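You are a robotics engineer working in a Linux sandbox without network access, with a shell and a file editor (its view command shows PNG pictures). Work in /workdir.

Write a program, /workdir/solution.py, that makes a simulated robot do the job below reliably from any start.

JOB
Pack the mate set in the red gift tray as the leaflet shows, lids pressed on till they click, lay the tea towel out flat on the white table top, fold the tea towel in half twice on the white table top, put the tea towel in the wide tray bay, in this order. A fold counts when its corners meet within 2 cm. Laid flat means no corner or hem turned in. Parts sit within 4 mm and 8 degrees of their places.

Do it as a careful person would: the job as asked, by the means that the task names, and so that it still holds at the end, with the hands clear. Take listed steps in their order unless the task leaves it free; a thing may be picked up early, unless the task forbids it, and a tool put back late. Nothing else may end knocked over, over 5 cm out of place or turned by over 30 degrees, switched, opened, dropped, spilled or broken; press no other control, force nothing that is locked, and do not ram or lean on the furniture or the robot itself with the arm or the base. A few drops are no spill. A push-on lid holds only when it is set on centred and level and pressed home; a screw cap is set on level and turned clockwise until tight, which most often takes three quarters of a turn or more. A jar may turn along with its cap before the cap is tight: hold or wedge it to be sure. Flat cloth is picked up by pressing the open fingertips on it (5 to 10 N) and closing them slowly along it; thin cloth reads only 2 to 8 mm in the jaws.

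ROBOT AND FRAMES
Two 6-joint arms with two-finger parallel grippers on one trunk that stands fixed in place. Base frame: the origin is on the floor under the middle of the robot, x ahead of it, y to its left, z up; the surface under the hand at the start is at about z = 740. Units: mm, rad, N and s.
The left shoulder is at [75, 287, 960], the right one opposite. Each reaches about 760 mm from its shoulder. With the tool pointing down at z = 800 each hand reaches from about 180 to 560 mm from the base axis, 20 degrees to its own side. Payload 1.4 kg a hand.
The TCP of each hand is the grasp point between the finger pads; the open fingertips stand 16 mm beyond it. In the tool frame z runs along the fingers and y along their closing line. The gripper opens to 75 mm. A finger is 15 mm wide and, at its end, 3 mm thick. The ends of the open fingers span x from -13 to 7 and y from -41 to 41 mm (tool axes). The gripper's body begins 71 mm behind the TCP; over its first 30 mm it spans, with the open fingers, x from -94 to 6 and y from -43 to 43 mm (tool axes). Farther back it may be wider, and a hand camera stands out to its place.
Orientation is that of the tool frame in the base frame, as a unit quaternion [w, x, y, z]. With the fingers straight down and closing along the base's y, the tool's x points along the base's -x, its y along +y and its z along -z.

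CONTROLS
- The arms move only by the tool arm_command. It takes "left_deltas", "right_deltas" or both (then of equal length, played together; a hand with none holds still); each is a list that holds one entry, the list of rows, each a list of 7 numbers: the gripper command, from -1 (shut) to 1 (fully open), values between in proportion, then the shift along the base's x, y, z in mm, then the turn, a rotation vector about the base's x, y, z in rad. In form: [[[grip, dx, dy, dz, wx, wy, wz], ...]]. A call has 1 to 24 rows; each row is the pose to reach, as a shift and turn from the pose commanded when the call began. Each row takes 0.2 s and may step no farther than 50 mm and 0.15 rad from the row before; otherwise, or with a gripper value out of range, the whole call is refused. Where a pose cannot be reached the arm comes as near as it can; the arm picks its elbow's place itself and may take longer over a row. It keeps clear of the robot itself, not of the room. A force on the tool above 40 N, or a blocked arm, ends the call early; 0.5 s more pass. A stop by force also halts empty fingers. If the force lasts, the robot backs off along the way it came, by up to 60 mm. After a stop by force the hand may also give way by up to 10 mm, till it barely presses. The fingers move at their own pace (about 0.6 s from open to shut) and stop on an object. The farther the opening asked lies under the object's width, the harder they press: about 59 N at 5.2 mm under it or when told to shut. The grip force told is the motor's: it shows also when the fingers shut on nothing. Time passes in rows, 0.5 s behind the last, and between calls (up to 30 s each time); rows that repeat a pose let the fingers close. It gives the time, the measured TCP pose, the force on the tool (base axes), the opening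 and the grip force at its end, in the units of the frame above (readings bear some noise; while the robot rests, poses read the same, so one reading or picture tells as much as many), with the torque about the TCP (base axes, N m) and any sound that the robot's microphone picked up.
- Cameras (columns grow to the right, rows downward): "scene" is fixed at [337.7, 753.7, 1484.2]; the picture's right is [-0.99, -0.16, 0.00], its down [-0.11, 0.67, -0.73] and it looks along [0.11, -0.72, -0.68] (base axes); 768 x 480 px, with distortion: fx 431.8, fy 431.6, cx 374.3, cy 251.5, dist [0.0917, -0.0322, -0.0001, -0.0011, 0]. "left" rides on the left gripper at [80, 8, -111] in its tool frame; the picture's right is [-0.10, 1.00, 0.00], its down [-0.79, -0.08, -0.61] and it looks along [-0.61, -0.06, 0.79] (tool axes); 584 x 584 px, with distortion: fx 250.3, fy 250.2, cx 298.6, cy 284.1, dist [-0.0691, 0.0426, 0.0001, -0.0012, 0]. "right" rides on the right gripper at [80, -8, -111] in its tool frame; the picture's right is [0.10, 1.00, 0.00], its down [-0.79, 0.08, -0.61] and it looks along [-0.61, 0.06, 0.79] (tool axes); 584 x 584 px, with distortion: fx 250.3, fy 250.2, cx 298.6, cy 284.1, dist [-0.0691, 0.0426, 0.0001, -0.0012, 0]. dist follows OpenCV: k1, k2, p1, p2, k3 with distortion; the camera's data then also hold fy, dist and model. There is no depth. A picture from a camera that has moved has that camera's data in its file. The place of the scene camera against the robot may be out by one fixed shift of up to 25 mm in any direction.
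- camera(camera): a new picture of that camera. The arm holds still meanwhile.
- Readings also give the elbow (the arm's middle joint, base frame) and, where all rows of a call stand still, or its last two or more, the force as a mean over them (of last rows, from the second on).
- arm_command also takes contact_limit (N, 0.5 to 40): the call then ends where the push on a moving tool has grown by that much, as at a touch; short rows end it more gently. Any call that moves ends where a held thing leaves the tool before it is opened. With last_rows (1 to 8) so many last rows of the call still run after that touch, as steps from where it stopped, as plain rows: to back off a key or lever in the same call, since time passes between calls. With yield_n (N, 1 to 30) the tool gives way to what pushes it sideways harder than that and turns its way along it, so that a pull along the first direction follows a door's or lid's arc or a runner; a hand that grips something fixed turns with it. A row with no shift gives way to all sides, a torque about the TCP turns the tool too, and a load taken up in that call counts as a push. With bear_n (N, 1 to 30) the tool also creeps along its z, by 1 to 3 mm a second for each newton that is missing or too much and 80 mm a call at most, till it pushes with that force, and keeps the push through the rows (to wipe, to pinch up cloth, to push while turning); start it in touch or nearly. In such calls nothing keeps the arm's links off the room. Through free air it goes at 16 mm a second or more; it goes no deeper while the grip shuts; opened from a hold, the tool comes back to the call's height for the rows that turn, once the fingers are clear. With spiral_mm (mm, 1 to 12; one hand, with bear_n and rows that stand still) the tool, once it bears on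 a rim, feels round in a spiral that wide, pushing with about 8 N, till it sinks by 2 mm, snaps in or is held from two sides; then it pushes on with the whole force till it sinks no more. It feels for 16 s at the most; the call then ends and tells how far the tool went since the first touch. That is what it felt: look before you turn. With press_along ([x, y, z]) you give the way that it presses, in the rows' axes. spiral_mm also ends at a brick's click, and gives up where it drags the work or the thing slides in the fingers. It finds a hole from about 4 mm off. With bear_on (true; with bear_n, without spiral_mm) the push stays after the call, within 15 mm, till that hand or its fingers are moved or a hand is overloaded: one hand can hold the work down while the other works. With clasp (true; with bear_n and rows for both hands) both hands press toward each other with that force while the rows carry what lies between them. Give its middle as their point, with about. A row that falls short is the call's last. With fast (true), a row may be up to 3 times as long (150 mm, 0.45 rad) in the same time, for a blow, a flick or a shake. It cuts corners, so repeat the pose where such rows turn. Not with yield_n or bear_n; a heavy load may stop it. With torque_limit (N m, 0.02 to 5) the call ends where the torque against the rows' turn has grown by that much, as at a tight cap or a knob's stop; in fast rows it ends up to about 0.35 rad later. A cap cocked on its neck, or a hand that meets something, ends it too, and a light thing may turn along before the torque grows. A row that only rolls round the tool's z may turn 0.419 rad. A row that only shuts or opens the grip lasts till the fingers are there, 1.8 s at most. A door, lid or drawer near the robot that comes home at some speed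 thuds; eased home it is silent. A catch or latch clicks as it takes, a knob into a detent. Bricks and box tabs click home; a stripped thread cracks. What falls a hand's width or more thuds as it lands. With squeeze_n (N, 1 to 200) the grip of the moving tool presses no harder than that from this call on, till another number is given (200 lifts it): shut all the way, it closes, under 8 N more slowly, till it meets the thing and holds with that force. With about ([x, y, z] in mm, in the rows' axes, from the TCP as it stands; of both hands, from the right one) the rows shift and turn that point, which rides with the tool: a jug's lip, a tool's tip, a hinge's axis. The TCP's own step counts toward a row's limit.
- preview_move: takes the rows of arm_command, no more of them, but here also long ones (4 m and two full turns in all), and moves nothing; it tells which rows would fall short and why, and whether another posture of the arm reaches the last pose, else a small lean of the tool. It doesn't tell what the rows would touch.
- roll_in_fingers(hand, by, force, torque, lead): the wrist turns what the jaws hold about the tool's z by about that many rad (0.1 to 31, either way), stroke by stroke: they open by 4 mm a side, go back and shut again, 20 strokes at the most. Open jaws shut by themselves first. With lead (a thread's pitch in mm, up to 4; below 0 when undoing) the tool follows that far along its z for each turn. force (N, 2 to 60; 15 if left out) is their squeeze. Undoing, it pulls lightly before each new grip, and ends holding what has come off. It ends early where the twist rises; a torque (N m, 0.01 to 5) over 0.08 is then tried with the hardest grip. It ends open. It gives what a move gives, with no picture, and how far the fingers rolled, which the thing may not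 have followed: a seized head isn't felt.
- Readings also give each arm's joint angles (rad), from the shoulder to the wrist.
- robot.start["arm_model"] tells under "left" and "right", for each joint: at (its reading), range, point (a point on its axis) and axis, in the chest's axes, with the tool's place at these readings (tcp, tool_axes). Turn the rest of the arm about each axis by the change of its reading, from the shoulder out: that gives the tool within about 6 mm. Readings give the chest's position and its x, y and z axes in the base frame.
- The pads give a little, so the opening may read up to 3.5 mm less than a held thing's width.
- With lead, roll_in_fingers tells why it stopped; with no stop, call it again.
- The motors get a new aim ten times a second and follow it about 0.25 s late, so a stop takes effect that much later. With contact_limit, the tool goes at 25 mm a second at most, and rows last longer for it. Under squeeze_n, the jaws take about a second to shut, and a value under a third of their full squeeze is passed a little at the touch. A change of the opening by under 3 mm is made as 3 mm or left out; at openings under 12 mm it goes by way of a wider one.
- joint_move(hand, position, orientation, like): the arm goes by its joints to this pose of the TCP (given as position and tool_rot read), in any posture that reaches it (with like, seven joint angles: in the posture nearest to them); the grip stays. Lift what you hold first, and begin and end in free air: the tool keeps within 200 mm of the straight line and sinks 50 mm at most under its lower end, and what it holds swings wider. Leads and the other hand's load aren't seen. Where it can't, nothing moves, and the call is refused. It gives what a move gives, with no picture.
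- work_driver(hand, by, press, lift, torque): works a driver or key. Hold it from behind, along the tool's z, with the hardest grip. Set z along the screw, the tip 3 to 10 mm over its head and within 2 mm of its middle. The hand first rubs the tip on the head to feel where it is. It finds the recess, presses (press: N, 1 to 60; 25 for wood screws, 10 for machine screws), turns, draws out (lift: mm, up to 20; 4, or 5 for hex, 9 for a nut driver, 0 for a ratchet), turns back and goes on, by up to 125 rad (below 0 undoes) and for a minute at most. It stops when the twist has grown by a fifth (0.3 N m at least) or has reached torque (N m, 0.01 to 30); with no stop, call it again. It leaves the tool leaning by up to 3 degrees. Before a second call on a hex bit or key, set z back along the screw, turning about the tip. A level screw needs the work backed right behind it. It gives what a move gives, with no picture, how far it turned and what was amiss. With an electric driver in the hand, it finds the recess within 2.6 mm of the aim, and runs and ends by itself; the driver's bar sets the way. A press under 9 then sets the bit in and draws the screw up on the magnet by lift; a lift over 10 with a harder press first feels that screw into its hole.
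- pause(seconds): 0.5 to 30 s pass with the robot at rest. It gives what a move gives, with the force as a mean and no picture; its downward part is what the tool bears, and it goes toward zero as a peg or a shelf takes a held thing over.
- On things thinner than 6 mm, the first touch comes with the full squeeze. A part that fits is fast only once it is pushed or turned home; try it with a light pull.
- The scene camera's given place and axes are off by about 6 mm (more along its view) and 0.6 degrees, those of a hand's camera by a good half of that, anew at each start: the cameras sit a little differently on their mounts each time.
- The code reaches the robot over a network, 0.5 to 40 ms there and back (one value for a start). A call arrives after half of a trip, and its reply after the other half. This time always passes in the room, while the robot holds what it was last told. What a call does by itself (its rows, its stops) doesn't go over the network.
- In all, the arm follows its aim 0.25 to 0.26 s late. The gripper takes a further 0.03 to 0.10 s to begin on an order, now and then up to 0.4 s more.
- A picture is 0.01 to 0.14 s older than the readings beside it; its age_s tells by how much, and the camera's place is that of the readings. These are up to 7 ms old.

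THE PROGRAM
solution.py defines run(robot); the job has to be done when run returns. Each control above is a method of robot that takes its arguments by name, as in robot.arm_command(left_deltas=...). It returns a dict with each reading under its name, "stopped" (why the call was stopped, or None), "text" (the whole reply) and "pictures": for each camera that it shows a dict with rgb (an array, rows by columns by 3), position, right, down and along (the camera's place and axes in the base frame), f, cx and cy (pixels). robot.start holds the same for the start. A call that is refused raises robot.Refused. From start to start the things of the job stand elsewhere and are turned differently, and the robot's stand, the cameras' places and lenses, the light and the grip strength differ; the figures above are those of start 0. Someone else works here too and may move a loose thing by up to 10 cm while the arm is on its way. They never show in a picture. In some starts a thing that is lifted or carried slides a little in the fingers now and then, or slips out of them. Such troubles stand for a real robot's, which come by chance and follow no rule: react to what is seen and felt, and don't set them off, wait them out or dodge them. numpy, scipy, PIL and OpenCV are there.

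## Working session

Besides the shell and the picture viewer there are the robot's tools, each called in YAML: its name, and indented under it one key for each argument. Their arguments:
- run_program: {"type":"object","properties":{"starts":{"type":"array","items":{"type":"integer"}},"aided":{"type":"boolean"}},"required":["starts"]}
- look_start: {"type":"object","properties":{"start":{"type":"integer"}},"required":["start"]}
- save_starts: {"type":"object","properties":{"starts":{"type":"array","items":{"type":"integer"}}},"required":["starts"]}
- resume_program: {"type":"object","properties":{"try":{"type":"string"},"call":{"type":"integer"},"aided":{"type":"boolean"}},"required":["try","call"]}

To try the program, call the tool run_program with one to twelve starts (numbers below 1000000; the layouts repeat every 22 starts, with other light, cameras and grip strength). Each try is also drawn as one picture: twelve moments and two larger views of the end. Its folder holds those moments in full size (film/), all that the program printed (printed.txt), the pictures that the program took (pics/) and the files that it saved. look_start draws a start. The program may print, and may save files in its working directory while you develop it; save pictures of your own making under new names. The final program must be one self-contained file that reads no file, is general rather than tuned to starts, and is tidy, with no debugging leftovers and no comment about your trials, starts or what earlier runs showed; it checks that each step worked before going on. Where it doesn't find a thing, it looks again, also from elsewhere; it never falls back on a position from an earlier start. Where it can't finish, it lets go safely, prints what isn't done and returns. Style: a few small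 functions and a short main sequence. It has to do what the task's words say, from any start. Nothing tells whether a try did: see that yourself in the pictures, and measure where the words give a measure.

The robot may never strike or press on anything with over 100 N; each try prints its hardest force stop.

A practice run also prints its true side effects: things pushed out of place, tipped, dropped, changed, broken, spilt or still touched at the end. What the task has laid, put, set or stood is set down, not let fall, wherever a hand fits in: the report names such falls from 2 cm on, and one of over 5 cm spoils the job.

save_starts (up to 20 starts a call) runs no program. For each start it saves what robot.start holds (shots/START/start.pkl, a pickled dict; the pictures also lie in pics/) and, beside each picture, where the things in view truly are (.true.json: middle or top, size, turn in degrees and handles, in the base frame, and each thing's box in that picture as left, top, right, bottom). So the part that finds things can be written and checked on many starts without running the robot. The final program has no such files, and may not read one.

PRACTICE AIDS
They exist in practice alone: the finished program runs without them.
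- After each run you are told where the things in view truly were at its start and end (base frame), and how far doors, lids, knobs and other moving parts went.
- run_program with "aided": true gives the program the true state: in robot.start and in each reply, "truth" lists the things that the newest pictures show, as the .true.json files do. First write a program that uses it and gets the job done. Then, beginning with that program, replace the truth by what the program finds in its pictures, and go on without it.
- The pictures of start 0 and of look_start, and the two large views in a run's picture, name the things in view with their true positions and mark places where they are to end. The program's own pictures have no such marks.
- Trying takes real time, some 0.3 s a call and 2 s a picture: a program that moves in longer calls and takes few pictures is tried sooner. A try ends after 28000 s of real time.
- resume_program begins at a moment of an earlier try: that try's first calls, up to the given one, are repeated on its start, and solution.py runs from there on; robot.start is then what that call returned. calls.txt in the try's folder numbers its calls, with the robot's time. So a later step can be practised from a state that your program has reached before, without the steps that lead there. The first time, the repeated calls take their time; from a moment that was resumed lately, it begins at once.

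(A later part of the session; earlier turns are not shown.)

View /workdir/v/a.png

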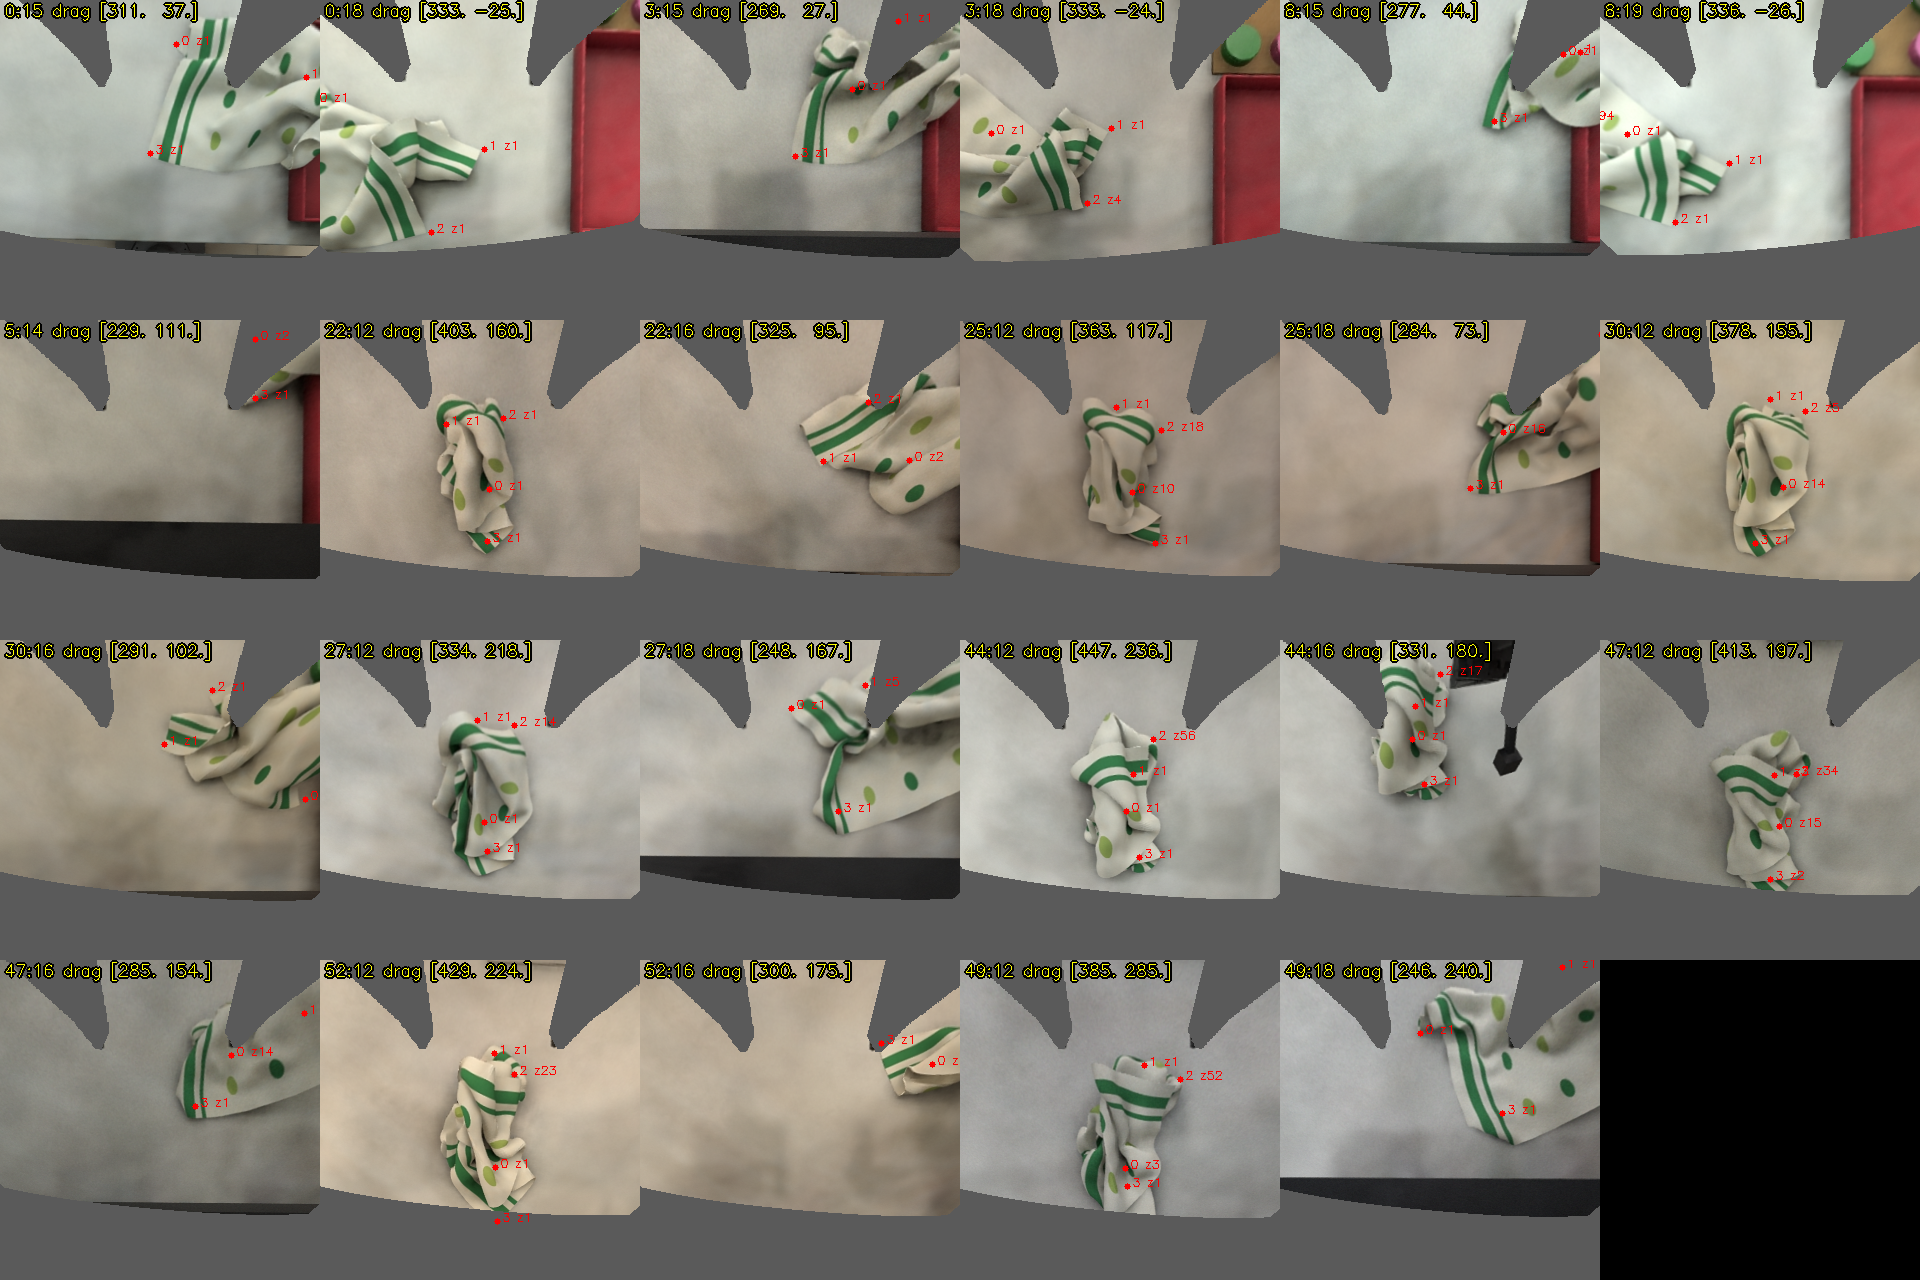

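View /workdir/v/b.png

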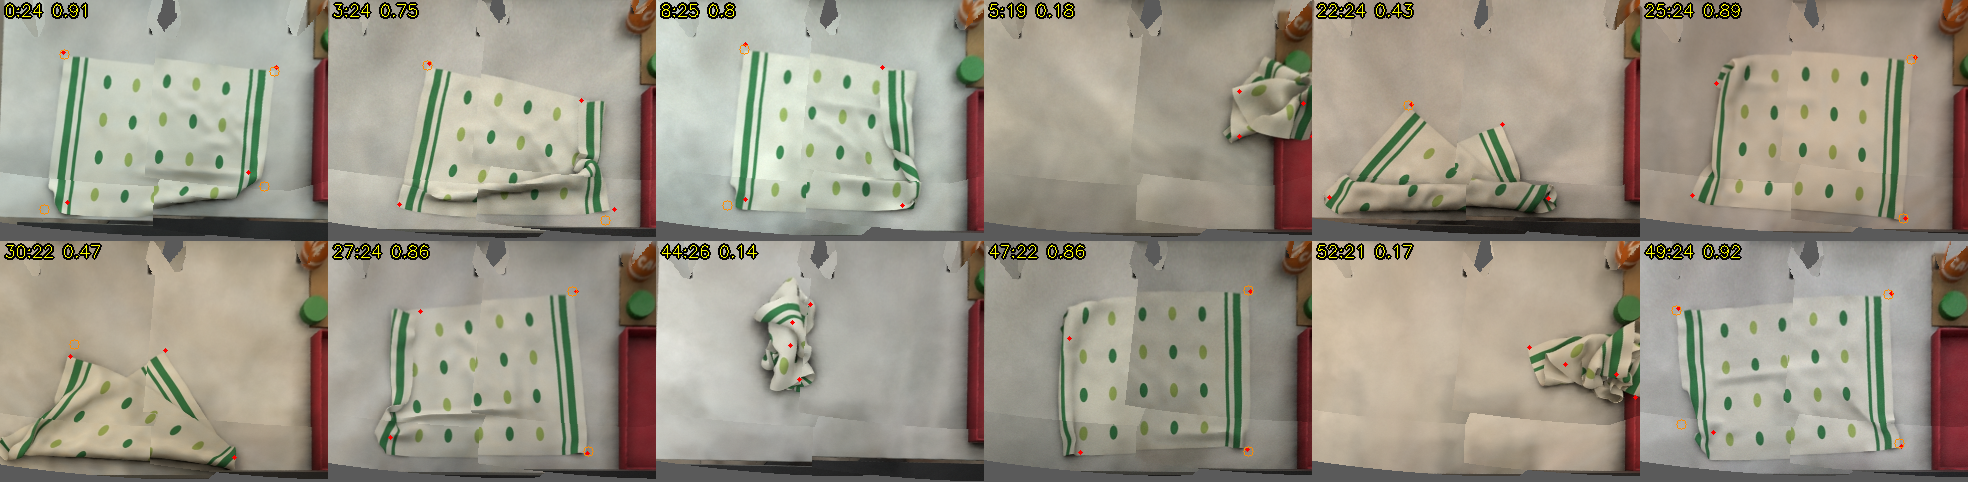

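```bash
cd /workdir; wc -l src/*.py; cat src/core.py
```

```text
   288 src/core.py
    56 src/debug.py
    17 src/exp.py
   145 src/fold.py
    74 src/fold_v2.py
   384 src/hands.py
   210 src/hands_old.py
   309 src/hands_v2.py
   318 src/pack.py
   130 src/parts.py
    16 src/state.py
   105 src/towel.py
    89 src/towel_v2.py
   127 src/tray.py
   138 src/vision.py
    52 src/x1.py
    67 src/x10.py
    45 src/x11.py
    24 src/x12.py
    39 src/x13.py
    23 src/x14.py
    28 src/x15.py
     6 src/x16.py
     8 src/x17.py
    70 src/x2.py
    18 src/x3.py
    14 src/x4.py
    67 src/x5.py
    65 src/x6.py
    43 src/x7.py
    46 src/x8.py
    29 src/x9.py
  3050 total
"""Packs the mate set in the gift tray, then spreads, folds and packs the tea towel."""
from itertools import product

import cv2
import numpy as np
from scipy.cluster.hierarchy import fclusterdata
from scipy.interpolate import CubicSpline
from scipy.ndimage import map_coordinates
from scipy.optimize import least_squares
from scipy.spatial.distance import cdist, pdist
from scipy.spatial.transform import Rotation

TABLE = 740.0
UP = np.array([0.0, 0.0, 1.0])
DOWN = np.diag([-1.0, 1.0, -1.0])


class Trouble(Exception):
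    """A step could not be done."""


# ---------------------------------------------------------------- geometry

def turn(rotvec):
    return cv2.Rodrigues(np.asarray(rotvec, float))[0]


def turn_vector(matrix):
    return Rotation.from_matrix(matrix).as_rotvec()


def about(axis, angle):
    return turn(np.eye(3)[axis] * angle)


def unit(v):
    v = np.asarray(v, float)
    return v / (np.linalg.norm(v, axis=-1, keepdims=True) + 1e-9)


def length(v):
    return np.linalg.norm(v, axis=-1)


def at(point, z):
    return np.array([point[0], point[1], z], float)


def heading(v):
    return np.degrees(np.arctan2(v[1], v[0]))


def toward(degrees):
    return np.array([np.cos(np.radians(degrees)), np.sin(np.radians(degrees)), 0.0])


def wrap(degrees, period=360):
    return (degrees + period / 2) % period - period / 2


def placed(pose, points):
    """Points of a thing's own frame, for the thing at this pose. A pose is a point and a frame."""
    return pose[0] + np.asarray(points, float) @ pose[1].T


def joined(first, second):
    return placed(first, second[0]), first[1] @ second[1]


def undone(pose):
    return -pose[0] @ pose[1], pose[1].T


def camera_pose(picture):
    left, _, right = np.linalg.svd(np.transpose([picture["right"], picture["down"], picture["along"]]))
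    return np.array(picture["position"], float), left @ right


def facing(yaw, tilt=0.0):
    """Fingers down, camera looking toward `yaw`, fingertips swung forward by `tilt` degrees."""
    return about(2, np.radians(yaw)) @ about(1, -np.radians(tilt)) @ DOWN


# ---------------------------------------------------------------- arms

JOINT_LOW = np.array([-2.4, -1.35, 0.62, -1.45, -1.4, -1.96])
JOINT_HIGH = np.array([2.4, 1.95, 2.75, 1.45, 1.4, 1.96])
STIFFNESS = np.array([50.0, 75, 80, 10, 5, 5]) * 1000  # N mm per rad
LEANS = sorted(product(range(-48, 100, 3), range(-30, 31, 10), range(-90, 91, 15)), key=lambda angles: np.abs(angles) @ [1, 1.4, 2.5])
HAND_BALLS = np.array([(x, side * y, z, radius) for side in (1, -1) for x, y, z, radius in (
    (4, 35, 12, 4), (-4, 35, 12, 4), (2, 37, -3, 4), (-14, 37, -3, 4), (0, 40, -22, 7), (-26, 40, -22, 7),
    (-4, 46, -42, 10), (-38, 46, -42, 10), (-10, 30, -84, 17), (-45, 30, -84, 17), (-80, 30, -84, 17),
    (-20, 50, -115, 25), (-70, 50, -115, 25), (80, 14, -120, 28), (35, 0, -125, 25), (60, 0, -70, 6), (42, 0, -35, 6))])


def forward(q):
    """Pose of the TCP, from the foot of the arm, at the joint angles q."""
    frame = about(2, q[0])
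    point = frame @ [20, 0, 0]
    for angle, link in ((q[1], [0, 0, 264]), (q[2] - np.pi / 2, [245, 0, 60]), (q[3] - np.pi / 2, [0, 0, -74])):
        frame = frame @ about(1, angle)
        point = point + frame @ link
    frame = frame @ about(0, q[4]) @ about(2, -q[5])
    return point + frame @ [-44, 0, -166], frame @ DOWN


def inverse(point, frame):
    """Joint angles for a pose of the TCP; beyond its reach the arm is taken as stretched."""
    wrist = point - frame @ [44, 0, 166]
    swing = np.arctan2(wrist[1], wrist[0])
    local = about(2, -swing) @ frame
    pitch = np.arctan2(local[0, 2], -local[2, 2])
    out = np.hypot(wrist[0], wrist[1]) - 20 - 74 * np.sin(pitch)
    up = wrist[2] + 74 * np.cos(pitch)
    upper, fore = 264, np.hypot(245, 60)
    bend = np.arccos(np.clip((out ** 2 + up ** 2 - upper ** 2 - fore ** 2) / (2 * upper * fore), -1, 1))
    shoulder = np.arctan2(out, up) - np.arctan2(fore * np.sin(bend), upper + fore * np.cos(bend))
    elbow = bend + np.arctan2(60, 245)
    return np.array([swing, shoulder, elbow, np.pi - pitch - shoulder - elbow,
                     np.arcsin(np.clip(local[1, 2], -1, 1)), np.arctan2(local[1, 0], local[1, 1])])


def friction(q):
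    """How far each joint stays behind its command."""
    return np.radians([0.22, max(0.52, 0.0018 * (length(forward(q)[0][:2]) - 40)), 0.48, 0.43, 0.33, 0.33])


def give(q):
    """How far each joint gives way to a push of 1 N from below."""
    return np.array([forward(q + step)[0][2] - forward(q)[0][2] for step in np.eye(6) * 0.001]) * 1000 / STIFFNESS


def off_base(pose):
    """How far the hand stays from the robot's base plate, which overhangs the table."""
    x, y, z = placed(pose, HAND_BALLS[:, :3]).T
    return (length(np.maximum(np.c_[x - 163, np.abs(y) - 475, np.abs(z - 877) - 42], 0)) - HAND_BALLS[:, 3]).min()


class Arm:
    """One arm. Its poses are true ones: the readings, corrected by what its camera has seen."""

    def __init__(self, robot, name):
        self.robot, self.name = robot, name
        self.side = 1 if name == "left" else -1
        self.foot = np.array([60.0, 300.0 * self.side, 960.0])
        self.errors = np.zeros(12)  # joint offsets, shift of the foot, turn of the camera
        self.lens_shift = np.zeros(3)
        self.white = np.full(3, 190.0)
        self.lag = self.lead = self.strain = np.zeros(6)
        self.read(robot.start)
        self.gap = self.opening
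        self.mount = joined(undone(self.pose()), camera_pose(robot.start["pictures"][name]))

    def read(self, reply):
        w, x, y, z = reply[self.name + "_tool_rot"]
        self.q = inverse(reply[self.name + "_position"] - self.foot, Rotation.from_quat([x, y, z, w]).as_matrix())
        self.opening, self.grip = reply[self.name + "_opening"], reply[self.name + "_grasp_force"]
        self.force = np.array(reply[self.name + "_wrist_force"], float)

    def pose(self, q=None, errors=None):
        errors = self.errors if errors is None else errors
        point, frame = forward((self.q if q is None else q) + errors[:6])
        return point + self.foot + errors[6:9], frame

    def eye(self, q=None, errors=None):
        """The true pose of the hand's camera."""
        errors = self.errors if errors is None else errors
        return joined(self.pose(q, errors), (self.mount[0] + self.lens_shift, self.mount[1] @ turn(errors[9:])))

    @property
    def point(self):
        return self.pose()[0]

    @property
    def frame(self):
        return self.pose()[1]

    def joints(self, point, frame):
        return inverse(point - self.foot - self.errors[6:9], frame) - self.errors[:6]

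    def reaches(self, point, frame, margin=0.0):
        q = self.joints(point, frame)
        return bool(np.all(q > JOINT_LOW + margin) and np.all(q < JOINT_HIGH - margin))

    def bearing(self, point):
        return heading(np.asarray(point)[:2] - self.foot[:2])

    def leaned(self, point, frame):
        """The frame, swung outward, sideways or round just far enough for the arm to reach the point."""
        axes = np.radians([toward(self.bearing(point) - 90), toward(self.bearing(point))])
        for least, (*lean, spin) in product((0, -15), LEANS):
            swung = turn(lean @ axes) @ about(2, np.radians(spin)) @ frame
            if self.reaches(point, swung) and off_base((point, swung)) > least:
                return swung
        raise Trouble(f"the {self.name} hand cannot reach {np.round(point)}")

    def commands(self, poses, pushes):
        """Joint angles to command for these true poses and downward pushes, each joint led by its friction."""
        q, lag, result = self.q + self.strain, self.lag - self.strain, []
        for pose, push in zip(poses, pushes):
            goal = self.joints(*pose)
            self.strain = -push * give(goal) if push else np.zeros(6)
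            lag = np.clip(lag + 8 * (goal + self.strain - q), -friction(goal), friction(goal))
            q = goal + self.strain
            result.append(q + lag)
        self.lead = lag
        return result

    def follow(self, reply, command, touching):
        """Takes in a reply and keeps track of how far the command leads each joint."""
        self.read(reply)
        self.lag, band = command - self.q, friction(self.q)
        if reply["stopped"] or not touching:
            self.lag = np.where(np.abs(self.lead) > 0.95 * band, self.lead, np.clip(self.lag, -band, band))
            self.strain = np.zeros(6)


def between(start, end, share):
    """The pose that lies this share of the way from one pose to another."""
    return (start[0] + (end[0] - start[0]) * share,
            turn(turn_vector(end[1] @ start[1].T) * share) @ start[1])


def in_rows(paths, step):
    """Cuts paths of equally many poses into rows that are no longer than `step`."""
    here = {arm: arm.pose() for arm in paths}
    rows = {arm: [] for arm in paths}
    for index in range(len(next(iter(paths.values())))):
        count = max(max(length(path[index][0] - here[arm][0]) / step,
                        length(turn_vector(path[index][1] @ here[arm][1].T)) / 0.1) for arm, path in paths.items())
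        count = max(1, int(np.ceil(count)))
        for arm, path in paths.items():
            for k in range(1, count + 1):
                point, frame = between(here[arm], path[index], k / count)
                rows[arm].append((point, frame if arm.reaches(point, frame, -0.05) else arm.leaned(point, frame)))
            here[arm] = path[index]
    return rows


def play(rows, gaps=None, pushes=None, **options):
    """Sends rows of true poses, optionally with finger gaps and downward pushes, in as many calls as it takes."""
    count = len(next(iter(rows.values())))
    touching, pushes = pushes is not None, np.zeros(count) + (0 if pushes is None else pushes)
    for first in range(0, count, 24):
        deltas, last = {}, {}
        for arm, poses in rows.items():
            origin = previous = forward(arm.q + arm.lag)
            deltas[arm.name + "_deltas"] = [lines := []]
            for k, command in enumerate(arm.commands(poses[first:first + 24], pushes[first:])):
                pose = forward(command)
                size = max(length(pose[0] - previous[0]) / 49, length(turn_vector(pose[1] @ previous[1].T)) / 0.145)
                previous = pose = between(previous, pose, 1 / max(size, 1))
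                arm.gap = gaps[arm][first + k] if gaps and arm in gaps else arm.gap
                lines.append([float(v) for v in (np.clip(arm.gap / 37.5 - 1, -1, 1), *(pose[0] - origin[0]),
                                                 *turn_vector(pose[1] @ origin[1].T))])
            last[arm] = inverse(*previous)
        reply = arm.robot.arm_command(**deltas, **options)
        for arm in rows:
            arm.follow(reply, last[arm], touching)
        note(reply, rows, first, options)  #D
        if reply["stopped"]:
            break
    return reply


def travel(paths, step=35.0, within=8.0, **options):
    """Moves one or both hands along their paths, and makes up for a miss at the end."""
    for _ in range(4):
        reply = play({arm: rows + rows[-1:] for arm, rows in in_rows(paths, step).items()}, **options)
        paths = {arm: path[-1:] for arm, path in paths.items()}
        if reply["stopped"] or all(length(arm.point - path[0][0]) < within for arm, path in paths.items()):
            break
    return reply


def move(arm, point, frame=None, **options):
    return travel({arm: [(np.asarray(point, float), arm.frame if frame is None else frame)]}, **options)


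def fingers(gaps, rows=3, **options):
    """Takes the fingers of one or both hands to these gaps while the hands hold still."""
    return play({arm: [arm.pose()] * (rows + 1) for arm in gaps},
                {arm: [*np.linspace(arm.gap, gap, rows + 1)[1:], gap] for arm, gap in gaps.items()}, **options)


def ease(*arms):
    """Takes the push off hands that press on something."""
    return play({arm: [arm.pose()] * 4 for arm in arms}, pushes=0)
```

```bash
cd /workdir; cat src/towel.py
```

```text
# ---------------------------------------------------------------- seeing the towel

TOWEL = np.array([460.0, 345.0])
CLOTH = TABLE + 2
GREEN = (-1, 2, -1)
STRIPES = (18.6, 34.6), (46.0, 53.0)
DOTS = np.array([(x, y, 0) for x in np.linspace(101.5, 358.5, 5) for y in np.linspace(48, 297, 4)])
DOT_RADII = np.array([8.2, 15.8, 0])


def greens(view):
    mask = (view.tint(GREEN) > 0.42) & (view.g - view.r > -0.03) & (view.g - view.b > 0.12) & (view.g > -1.9)
    return cv2.medianBlur(np.uint8(mask), 3) & view.free


def green_points(view):
    """Points of the towel's stripes and dots, as they lie on the table."""
    pixels = pixels_of(greens(view))
    points = view.ground(pixels, CLOTH) if len(pixels) else np.zeros((0, 3))
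    points = points[(np.abs(points[:, :2] - [390, 100]) < [270, 560]).all(1)]
    if len(points) < 30:
        return points[:0]
    points = points[::1 + len(points) // 1000]
    groups = fclusterdata(points, 85, "distance")
    return points[groups == np.bincount(groups).argmax()]


def stripe_end(view, near, outward):
    """The outer end of the largest piece of stripe near a point, and the direction along it from there; or None."""
    mask = greens(view)
    pixels = pixels_of(mask)
    if len(pixels):
        mask[tuple(pixels[length(view.ground(pixels, CLOTH) - near) > 200].T[::-1])] = 0
    pixels = pixels_of(largest_patch(mask))
    if len(pixels) < 200:
        return None
    points = view.ground(pixels, CLOTH + 8)
    apart = length(points - points[(points @ outward).argmax()])
    last, piece = points[apart < 24], points[apart < 60]
    inward = np.linalg.eigh(np.cov(piece.T))[1][:, 2]
    inward *= np.sign(inward @ (piece.mean(0) - last.mean(0)) + 1e-9)
    return last.mean(0) + inward * np.percentile((last - last.mean(0)) @ inward, 3), inward


def corner_outline(view, eye):
    """A corner's own x runs along the long edge and its y along the short one."""
    curves = [DOTS[0] + circle(0, 1, 0, 340, 16) * DOT_RADII]
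    for low, high in STRIPES:
        curves += [line([low, 95, 0], [low, 32, 0], 9), line([high, 32, 0], [high, 95, 0], 9)]
    layer = view.tint(GREEN)
    return [(points if eye[2] > 0 else points[::-1], layer) for points in curves]


def dots_in(view, height=CLOTH):
    """The middle of each dot in the picture, with the heading of its short axis."""
    count, labels = cv2.connectedComponents(greens(view))
    for label in range(1, count):
        points = view.ground(pixels_of(labels == label), height)
        if len(points) > 15:
            sizes, axes = np.linalg.eigh(np.cov(points[:, :2].T))
            if np.all(np.abs(2 * np.sqrt(np.abs(sizes)) - DOT_RADII[:2]) < [4, 6]):
                yield points.mean(0), heading(axes[:, 0])


def by_dots(view, pose, spot, height=CLOTH):
    """A corner's pose, corrected so that the dots near this spot of the towel lie where they are seen; or None."""
    seen = np.array([middle for middle, _ in dots_in(view, height)]).reshape(-1, 3)
    seen = seen[(cdist(seen, placed(pose, DOTS)).min(1) < 28) & (length(seen - placed(pose, spot)) < 165)]
    if len(seen) < 2:
        return None
    expected = placed(pose, DOTS[cdist(seen, placed(pose, DOTS)).argmin(1)])
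    first, second = (points - points.mean(0) for points in (expected, seen))
    swing = about(2, np.arctan2(np.cross(first, second)[:, 2].sum(), (first * second).sum()))
    say('dots', len(seen), seen.mean(0) - expected.mean(0), length(first @ swing.T - second).max().round(1))  #D
    return seen.mean(0) + swing @ (pose[0] - expected.mean(0)), swing @ pose[1]


def corners_in(view, stacked=False):
    """The poses of the corners that lie open. In a stack, stripes of a lower layer may show beyond a corner."""
    green, found = greens(view), []
    stripe = line([26.6, 35, 0], [26.6, 90, 0], 8)
    beyond = np.array([[x, -y - 24 * stacked, 0] for x in range(6, 47, 5) for y in (8, 15)])

    def covered(pose, points, mask=green):
        return sample(mask, view.project(placed(pose, points)), 0).mean()

    for (middle, yaw), swing, flip in product(dots_in(view), (0, 180), (0, np.pi)):
        frame = about(2, np.radians(yaw + swing)) @ about(0, flip)
        guess = middle - frame @ DOTS[0], frame
        if covered(guess, stripe) > 0.3 and covered(guess, beyond) < 0.5:
            scale = 250 / length(guess[0] - view.eye[0])
            pose, share = fit([view], corner_outline, guess, [6, 6, 4, 3, 3, 5], (round(9 * scale), round(1 + 3 * scale), 2))
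            SCORE.append((pose[0], round(share, 2), covered(pose, stripe), round(covered(pose, beyond, view.free - green), 2)))  #D
            if share > 0.68 and covered(pose, stripe) > 0.7 and covered(pose, beyond, view.free - green) > 0.9:
                frame = about(2, np.radians(heading(pose[1][:, 0]))) @ about(0, np.pi * (pose[1][2, 2] < 0))
                found.append((view.ground(view.project(pose[0]), CLOTH + 3 * stacked)[0], frame))
    return found


def corner_near(corners, point, reach):
    """The corner nearest to a point, or None if there is none within reach."""
    apart = [length((pose[0] - point)[:2]) for pose in corners]
    return corners[np.argmin(apart)] if corners and min(apart) < reach else None
```

```bash
cd /workdir; cat src/hands.py
```

```text
# ---------------------------------------------------------------- handling cloth

def tip_at(point, frame):
    """The hand's pose with its fingertips at this point."""
    return point - frame @ [7 * np.clip(-12 * frame[2, 0], -1, 1), 0, 16], frame


def tips(arm):
    return 2 * arm.point - tip_at(arm.point, arm.frame)[0]


def yaw_of(frame):
    return wrap(heading(frame[:, 1]) - 90)


def pinch_pose(arm, point, yaw, leeway=10):
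    """The point, or else the nearest that can be reached, with a steep frame near this yaw that has level fingertips."""
    best = np.clip((point[0] - 480) / 4, 0, 16) * np.cos(np.radians(yaw))
    options = sorted(product(range(-leeway, leeway + 1, 10), range(-36, 61, 4)), key=lambda pair: abs(pair[0]) + abs(pair[1] - best))
    for shift in range(0, 80, 8):
        spot = np.maximum(point + shift * unit(at([390, point[1]], point[2]) - point), [205, -1000, 0])
        for swing, tilt in options:
            poses = [tip_at(at(spot, TABLE + z), facing(yaw + swing, tilt)) for z in (0, 60)]
            if all(arm.reaches(*pose, 0.04) and off_base(pose) > 0 for pose in poses):
                return spot, poses[0][1]
    raise Trouble(f"the {arm.name} hand cannot reach the towel")


def sweep(paths, frames, step=30.0, within=12.0):
    """Takes the fingertips along these points; the hands lean away from the given frames only as reach demands."""
    def pose(arm, point):
        return tip_at(point, arm.leaned(tip_at(point, frames[arm])[0], frames[arm]))

    return travel({arm: [pose(arm, np.maximum(point, [195, -1000, 0])) for point in points] for arm, points in paths.items()}, step, within)


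def towel_view(bench, arm, pose):
    """A picture from this pose of the open hand, without the packed half of the tray."""
    arm.gap = 75
    move(arm, pose[0], arm.leaned(*pose), step=45, within=25)
    view = View(arm)
    view.hide(placed(bench.tray, [(x, y, z) for x in (-150, 150) for y in (-212, -40) for z in (0, 100)]))
    hide_board(view)  #D
    return view


def look_down(bench, arm, point, frame, height=165):
    """A close picture of a place on the table, from a hand that stands much as it will when it grips there."""
    return towel_view(bench, arm, (at(point, CLOTH) - frame @ [35, 0, height], frame))


def hover(spots, heights):
    return {arm: [tip_at(at(point, TABLE + z), frame) for z in heights] for arm, (point, frame) in spots.items()}


def close_on(spots, push=7):
    """Presses the open fingertips on the cloth, closes them along it and lifts a little. Tells whether they hold it."""
    def rows(heights):
        return {arm: [tip_at(at(point, floor[arm] + z), frame) for z in heights] for arm, (point, frame) in spots.items()}

    floor = {arm: tips(arm)[2] for arm in spots}
    if V.get('film'): TAG[0], was = 'T pressed', TAG[0]; [View(arm) for arm in spots]; TAG[0] = was  #D
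    say('floor', [round(float(z - TABLE), 1) for z in floor.values()])  #D
    for _ in range(8):
        gaps = {arm: np.linspace(min(arm.opening - 4, arm.gap), 0, 2 + int(max(arm.opening for arm in spots) / 5)) for arm in spots}
        gaps = {arm: [*np.where(steps > 12, steps, 0), 0, 0, 0, 0] for arm, steps in gaps.items()}
        if not play(rows([0] * len(gaps[next(iter(spots))])), gaps, push)["stopped"]:
            break
    play(rows([0, 0, 6, 12, 12]), pushes=[3, 0, 0, 0, 0])
    say('held', [(arm.opening, arm.grip) for arm in spots])  #D
    return has_cloth(*spots)


def pinch(spots, gap, push=7, above=80):
    """Comes down on these spots, each a point and a frame, with the fingers this far open, and pinches the cloth."""
    for arm in spots:
        arm.gap = gap
    travel(hover(spots, [above, 25]), 40, 4)
    play(hover(spots, [16, 8, 3, 2, 2, 2]), pushes=[0, 0, 0, 2, 4, 5])
    return close_on(spots, push)


def pinch_corners(corners, gap=40):
    """Pinches corners. The fingers come from within and open there, so that they first lay over what stands up."""
    def rows(way):
        return {arm: [tip_at(at(point + corners[arm][1] @ [x, y, 0], TABLE + z), frame) for x, y, z in way]
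                for arm, (point, frame) in spots.items()}

    spots = {arm: pinch_pose(arm, placed(pose, CORNER_GRIP), heading(-pose[1][:, 0] * arm.side) - 90, 90) for arm, pose in corners.items()}
    for arm in spots:
        arm.gap = 13
        say('take_end', arm.name, True, spots[arm][0], 0, round(yaw_of(spots[arm][1])), gap)  #D
    travel(rows([(22, 55, 75), (22, 52, 18)]), 40, 5)
    play(rows([(21, 40, 14), (20, 28, 12), (18, 16, 11), (17, 4, 10), (16, 0, 7), (16, 0, 3), (16, 0, 2)]), pushes=[0] * 5 + [1, 2])
    shares = np.linspace(0.2, 1, 5).tolist() + [1, 1]
    play(rows([(16 * (1 - share), 0, 2) for share in shares]), {arm: 13 + (gap - 13) * np.array(shares) for arm in spots}, [2] * 5 + [4, 5])
    return close_on(spots)


def has_cloth(*arms):
    return all(arm.gap < 9 and 0.7 < arm.opening < 22 and arm.grip > 1.5 for arm in arms)


def raise_hands(arms):
    """Draws the hands up from the table, round the robot's base plate."""
    sweep({arm: [np.maximum(tips(arm) + z * UP, [x, -1000, 0]) for x, z in ((215, 35), (262, 70), (280, 130))] for arm in arms},
          {arm: arm.frame for arm in arms}, 25, 40)


def release(arms, gap=50):
    """Opens the fingers just over the table and draws them up out of the cloth."""
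    frames = {arm: facing(yaw_of(arm.frame)) for arm in arms}
    if any(tips(arm)[2] > TABLE + 45 for arm in arms):
        sweep({arm: [at(tips(arm), TABLE + 20)] for arm in arms}, frames)
    fingers({arm: max(gap, arm.gap) for arm in arms})
    raise_hands(arms)


def park(arm):
    move(arm, np.array([330, 500 * arm.side, 990.0]), facing(15 * arm.side, 5), step=45, within=50)


def overview(bench, stacked=False):
    """The open corners and the green points of the towel, from four pictures of the left hand."""
    park(bench.right)
    corners, green = [], []
    for x, y in ((280, 400), (390, 400), (370, 110), (270, 90)):
        view = towel_view(bench, bench.left, (np.array([x, bench.right_edge + y, 1020]), facing(0, 6)))
        corners += [(length(pose[0] - view.eye[0]), pose) for pose in corners_in(view, stacked)]
        green.append(green_points(view))
    distinct = []
    for _, pose in sorted(corners, key=lambda entry: entry[0]):
        distinct += [] if corner_near(distinct, pose[0], 30) else [pose]
    say('corners', [c[0][:2].round() for c in distinct])  #D
    return distinct, np.vstack(green)


# ---------------------------------------------------------------- laying the towel out

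CORNER_GRIP = np.array([29.0, 12.0, 0.0])
NEAR_EDGE = 208.0


def flat_corners(corners):
    """Near right, near left, far right and far left corner, if the towel lies flat in front of the robot; else None."""
    for first in corners:
        places = placed(first, [[0, 0, 0], [TOWEL[0], 0, 0], [0, TOWEL[1], 0], [*TOWEL, 0]])
        four = [corner_near(corners, place, 70) for place in places]
        if first[1][1, 0] > 0.95 and first[1][0, 1] > 0 and all(four):
            misses = pdist([pose[0][:2] for pose in four]) - pdist(places)
            say('flat misses', misses)  #D
            if np.abs(misses).max() < 20:
                return four
    return None


def extremes(points):
    return points[list(np.unravel_index(cdist(points, points).argmax(), (len(points),) * 2))]


def take_end(bench, arm, end, along):
    """Pinches the corner, or else the outermost stripes, at one end of an edge. Returns the yaw for holding it, or None."""
    for attempt in range(3):
        yaw = heading(-along * arm.side) - 90
        view = look_down(bench, arm, end + 25 * along, pinch_pose(arm, end + 15 * along, yaw, 90)[1])
        green = green_points(view)
        corner = corner_near(corners_in(view), end, 60)
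        green = green[green[:, 1] > bench.tray_edge + 10]
        if corner and corner[1][:, 0] @ along > 0.7 and attempt < 2:
            yaw = heading(-corner[1][:, 0] * arm.side) - 90
            held = pinch_corners({arm: joined(corner, (np.array([4, 14, 0]) * attempt, np.eye(3)))}, 40 + 5 * attempt)
        elif len(green):
            outermost = green[length(green - end + 60 * along).argmin()]
            spot = pinch_pose(arm, green[length(green - outermost) < 38].mean(0) + 9 * attempt * along, yaw, 90)
            say('take_end', arm.name, False, spot[0], round(yaw), round(yaw_of(spot[1])), 46 + 6 * attempt)  #D
            held = pinch({arm: spot}, 46 + 6 * attempt)
        else:
            return None
        if held:
            return float(np.clip(wrap(yaw_of(arm.frame) - yaw), -90, 90))
        release([arm])
    return None


def find_stripe_end(bench, arm, near, outward, yaw):
    """The end of a stripe, at its height as two pictures tell it, and the direction along it; or None."""
    rays, heights = [], CLOTH + np.arange(0, 50, 2.0)[:, None]
    for _ in range(4):
        view = look_down(bench, arm, near + 15 * outward + 60 * len(rays) * np.cross(outward, UP), facing(yaw), 140)
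        if not (found := stripe_end(view, near, outward)):
            return None
        if length((found[0] - near)[:2]) < 40:
            rays.append(view.ground(view.project(found[0]), heights))
        near = found[0]
        if len(rays) == 2:
            near = rays[0][length(rays[0] - rays[1]).argmin()]
            break
    say('stripe_end', near, found[1], len(rays))  #D
    return near, found[1]


def take_stripe(bench, arm, near, outward, yaw, inset, beside, gap=42, push=7):
    """Pinches the hem at the end of a stripe, or this far to the right of it. Tells whether that worked."""
    for attempt in range(4):
        if found := find_stripe_end(bench, arm, near, outward, yaw):
            near, inward = found
            point = near + (inset + 6 * attempt - 0.3 * (near[2] - CLOTH) * (beside == 0)) * inward + beside * np.cross(inward, UP)
            spot = pinch_pose(arm, at(np.maximum(point, [0, bench.tray_edge + 40, 0]), CLOTH), heading(inward), 90)
            say('take_end', arm.name, False, spot[0], 0, round(yaw_of(spot[1])), gap)  #D
            if pinch({arm: spot}, gap, push, above=110):
                return True
            release([arm])
    return False


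def peek(bench, arm, point):  #D
    TAG[0] = 'T drag'; look_down(bench, arm, point, facing(0), 220); TAG[0] = 'T end'  #D


def take_heap(bench, green):
    """Draws a heap open by the end of its top stripe and takes the hem that this lays bare. Returns the yaws for holding it."""
    left, right, middle = bench.left, bench.right, green.mean(0)
    near, far = sorted(extremes(green), key=lambda end: end[0])
    frames = {right: facing(10, 10)}
    if V['how'] == 0:
        if not take_stripe(bench, right, middle + [20, -80, 0], toward(-80), 70, 30, 0, 48, 10):
            return {right: None}
        start = tips(right)
        sweep({right: [start + [0, -20, 25], at(start + [10, -70, 0], TABLE + 150), [380, near[1] - 190, TABLE + 230],
                       [390, near[1] - 270, TABLE + 150], [390, near[1] - 320, TABLE + 70]]}, frames)
        peek(bench, left, near + [30, -30, 0])
        if not take_stripe(bench, left, near + [50, -60, 0], toward(190), 0, 14, 32):
            return {right: None}
        raise_hands([left, right])
        y = bench.right_edge + 45
        sweep({right: [[330, y, TABLE + 150], [300, y, TABLE + 60], [290, y, TABLE + 20]], left: [[330, y + 300, TABLE + 170], [290, y + 320, TABLE + 170], [290, y + 320, TABLE + 170]]}, {left: facing(0), right: facing(0)})
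        release([right])
        sweep({left: [[275, y + 400, TABLE + 120]]}, {left: facing(0)})
        peek(bench, right, [300, y, 0])
        return {left: 0, right: 0 if take_stripe(bench, right, at([265, y + 25], CLOTH), toward(170), 0, 14, -32) else None}
    along, height, shift = [(90, 130, 50 * toward(30)), (140, 190, 110 * toward(65))][V['how'] - 1]
    point = near + along * unit(far - near)
    point[1] = np.median(green[np.abs(green[:, 0] - point[0]) < 50, 1])
    say('take_end', 'left', False, point, 0, 0, 66)  #D
    pinch({left: pinch_pose(left, point, 0)}, 66, 12, 110)
    sweep({left: [at(point + shift * share, TABLE + z) for share, z in ((0, height), (0.5, height * 0.6), (1, 25))]}, {left: facing(0)}, 20)
    release([left], 66)
    peek(bench, left, point + shift)
    park(left)
    if not take_stripe(bench, right, middle + shift + [20, -80, 0], toward(-80), 70, -5, 0):
        return {right: None}
    start, near = tips(right), near + shift
    sweep({right: [start + [0, -20, 25], at(start + [10, -100, 0], TABLE + 150), [350, near[1] - 320, TABLE + 230]]}, frames)
    peek(bench, left, near)
    return {right: 0, left: 0 if take_stripe(bench, left, near, toward(190), 0, 14, 32) else None}


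def take_far_edge(bench, corners, green):
    """Takes the towel by the two ends of its far edge. Returns the yaws for holding it."""
    left, right = bench.left, bench.right
    ends = [green[(green @ toward(angle)).argmax()] for angle in (-45, 45)]
    if length(ends[0] - ends[1]) < 250:
        ends = sorted(extremes(green), key=lambda end: end @ toward(60))
    along = unit(ends[1] - ends[0])
    if (yaw := take_end(bench, right, ends[0], along)) is None:
        return {right: None}
    make_room(right, ends[1])
    return {right: yaw, left: take_end(bench, left, ends[1], -along)}


def make_room(right, target):
    """Swings the right hand, with its corner, round the place that the left hand is going to."""
    offset = at(tips(right) - target, 0)
    if offset[1] > -250:
        side = np.sign(offset[0])
        goal = target + [side * min(abs(offset[0]), np.sqrt(max(length(offset) ** 2 - 290 ** 2, 0))), -290, 0]
        raise_hands([right])
        sweep({right: [at([np.clip(goal[0], 290, 480), goal[1]], TABLE + 90)]}, {right: right.frame})


def stretch(bench, frames):
    """Lifts the towel and draws the hands apart until it is taut. Returns the y of each hand, or None after a slip."""
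    left, right = bench.left, bench.right
    start, span = bench.right_edge + 45, length(tips(left) - tips(right))
    raise_hands(frames)
    for wanted in np.arange(max(span - 25, 270), 580, 20):
        sweep({right: [[400, start, 960]], left: [[400, start + wanted, 960]]}, frames, within=40)
        span = tips(left)[1] - tips(right)[1]
        say('stretch', round(wanted), round(span))  #D
        if not has_cloth(left, right):
            return None
        if 9 < wanted - span < 40:
            break
    return {right: start, left: start + span - 6}


def draw(sides, frames, way, step=25):
    """Takes both hands side by side along a way of (x, height over the table)."""
    sweep({arm: [[x, y, TABLE + z] for x, z in way] for arm, y in sides.items()}, frames, step)


def smooth_out(arms):
    """Opens the fingers along the cloth, so that the outer ones draw the pinched corners flat."""
    play(hover({arm: (tips(arm), arm.frame) for arm in arms}, (5, 2, 2, 2)), pushes=[0, 1, 2, 2])
    gaps = np.linspace(12, 56, 6)
    play({arm: [tip_at(tips(arm) + arm.frame[:, 1] * arm.side * gap / 2, arm.frame) for gap in gaps] for arm in arms},
         {arm: gaps for arm in arms}, 2)
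    ease(*arms)


def taut_way(size, drag):
    """The way that lays a hanging cloth down taut: distances still to go, and heights. Its free edge slides by `drag`."""
    return [(size * left + drag * share, max(size * height, 10)) for left, share, height in (
        (1, 1, 1.06), (0.9, 1, 0.99), (0.73, 0.8, 0.9), (0.37, 0.5, 0.6), (0.135, 0.25, 0.3), (0.04, 0.1, 0.13), (0, 0, 0))]


LAYS = {"near": [(573, 360), (551, 315), (433, 205), (318, 103), (243, 35), (228, 20), (218, 10)],
        "far": [(543 - distance, height) for distance, height in taut_way(335, 20)],
        "over near": [(573, 360), (551, 315), (470, 235), (390, 150), (335, 85), (310, 58), (290, 42)],
        "over far": [(478 - distance, height) for distance, height in taut_way(290, 0)[:-1]]}


def lay_out(bench, yaws, how):
    """Lets the towel hang from both hands and draws it down onto the table, to its near or far side or turning it over."""
    frames = {arm: facing(yaw, 16 * (how == "far") * np.cos(np.radians(yaw))) for arm, yaw in yaws.items()}
    if sides := stretch(bench, frames):
        way = LAYS[how]
        draw(sides, frames, [(380, 410)] * 4)
        scene('hang')  #D
        draw(sides, frames, [(way[0][0], 410), way[0], *way[:-2]])
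        draw(sides, {arm: pinch_pose(arm, at([way[-1][0], sides[arm]], CLOTH), yaw)[1] for arm, yaw in yaws.items()}, way[-2:])
        scene('lay ' + how)  #D
        if way[-1][1] > 30:
            fingers({arm: 50 for arm in frames})
            draw(sides, frames, [(way[-1][0] + 35 * np.sign(way[-1][0] - way[0][0]), 40)])
        elif sides[bench.left] - sides[bench.right] < TOWEL[0] and all(abs(yaw) < 35 for yaw in yaws.values()):
            smooth_out(list(frames))
    release(list(frames))


def close_look(bench, arm, corner):
    """A corner's pose as the hand sees it from close by, or None."""
    yaw = heading(-corner[1][:, 0] * arm.side) - 90
    view = look_down(bench, arm, placed(corner, [25, 20, 0]), pinch_pose(arm, placed(corner, CORNER_GRIP), yaw, 90)[1], 130)
    return corner_near(corners_in(view), corner[0], 40)


def settle_corners(bench, two):
    """Pinches the right and the left corner of an edge and strokes them out, which takes their curl out."""
    corners = {arm: close_look(bench, arm, corner) or corner for arm, corner in zip((bench.right, bench.left), two)}
    pinch_corners(corners)
    smooth_out(list(corners))
    release(list(corners))


def spread(bench):
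    """Lifts and lays the towel until it lies flat. Returns its corners."""
    plan = list(V['plan'])
    for attempt in range(V['lays'] + 1):
        TAG[0] = 'T overview'  #D
        corners, green = overview(bench)
        if len(green) < 30:
            raise Trouble("the towel is not to be seen")
        if not plan and (four := flat_corners(corners)):
            TAG[0] = 'T settle'  #D
            settle_corners(bench, four[:2])
            TAG[0] = 'T check'  #D
            four = [close_look(bench, arm, corner) or corner for arm, corner in zip((bench.right, bench.left) * 2, four)]
            TAG[0] = 'T flat overview'; overview(bench); say('FLAT', attempt, corners_truth())  #D
            return four
        if attempt == V['lays']: break  #D
        park(bench.left)
        TAG[0] = 'T end'  #D
        heap = length(np.subtract(*extremes(green))) < 340
        if heap:
            plan = list(V['plan'])
        yaws = take_heap(bench, green) if heap else take_far_edge(bench, corners, green)
        if None in yaws.values():
            release([bench.right])
        else:
            lay_out(bench, yaws, plan.pop(0) if plan else "far")
    raise Trouble("the towel does not lie flat")
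```

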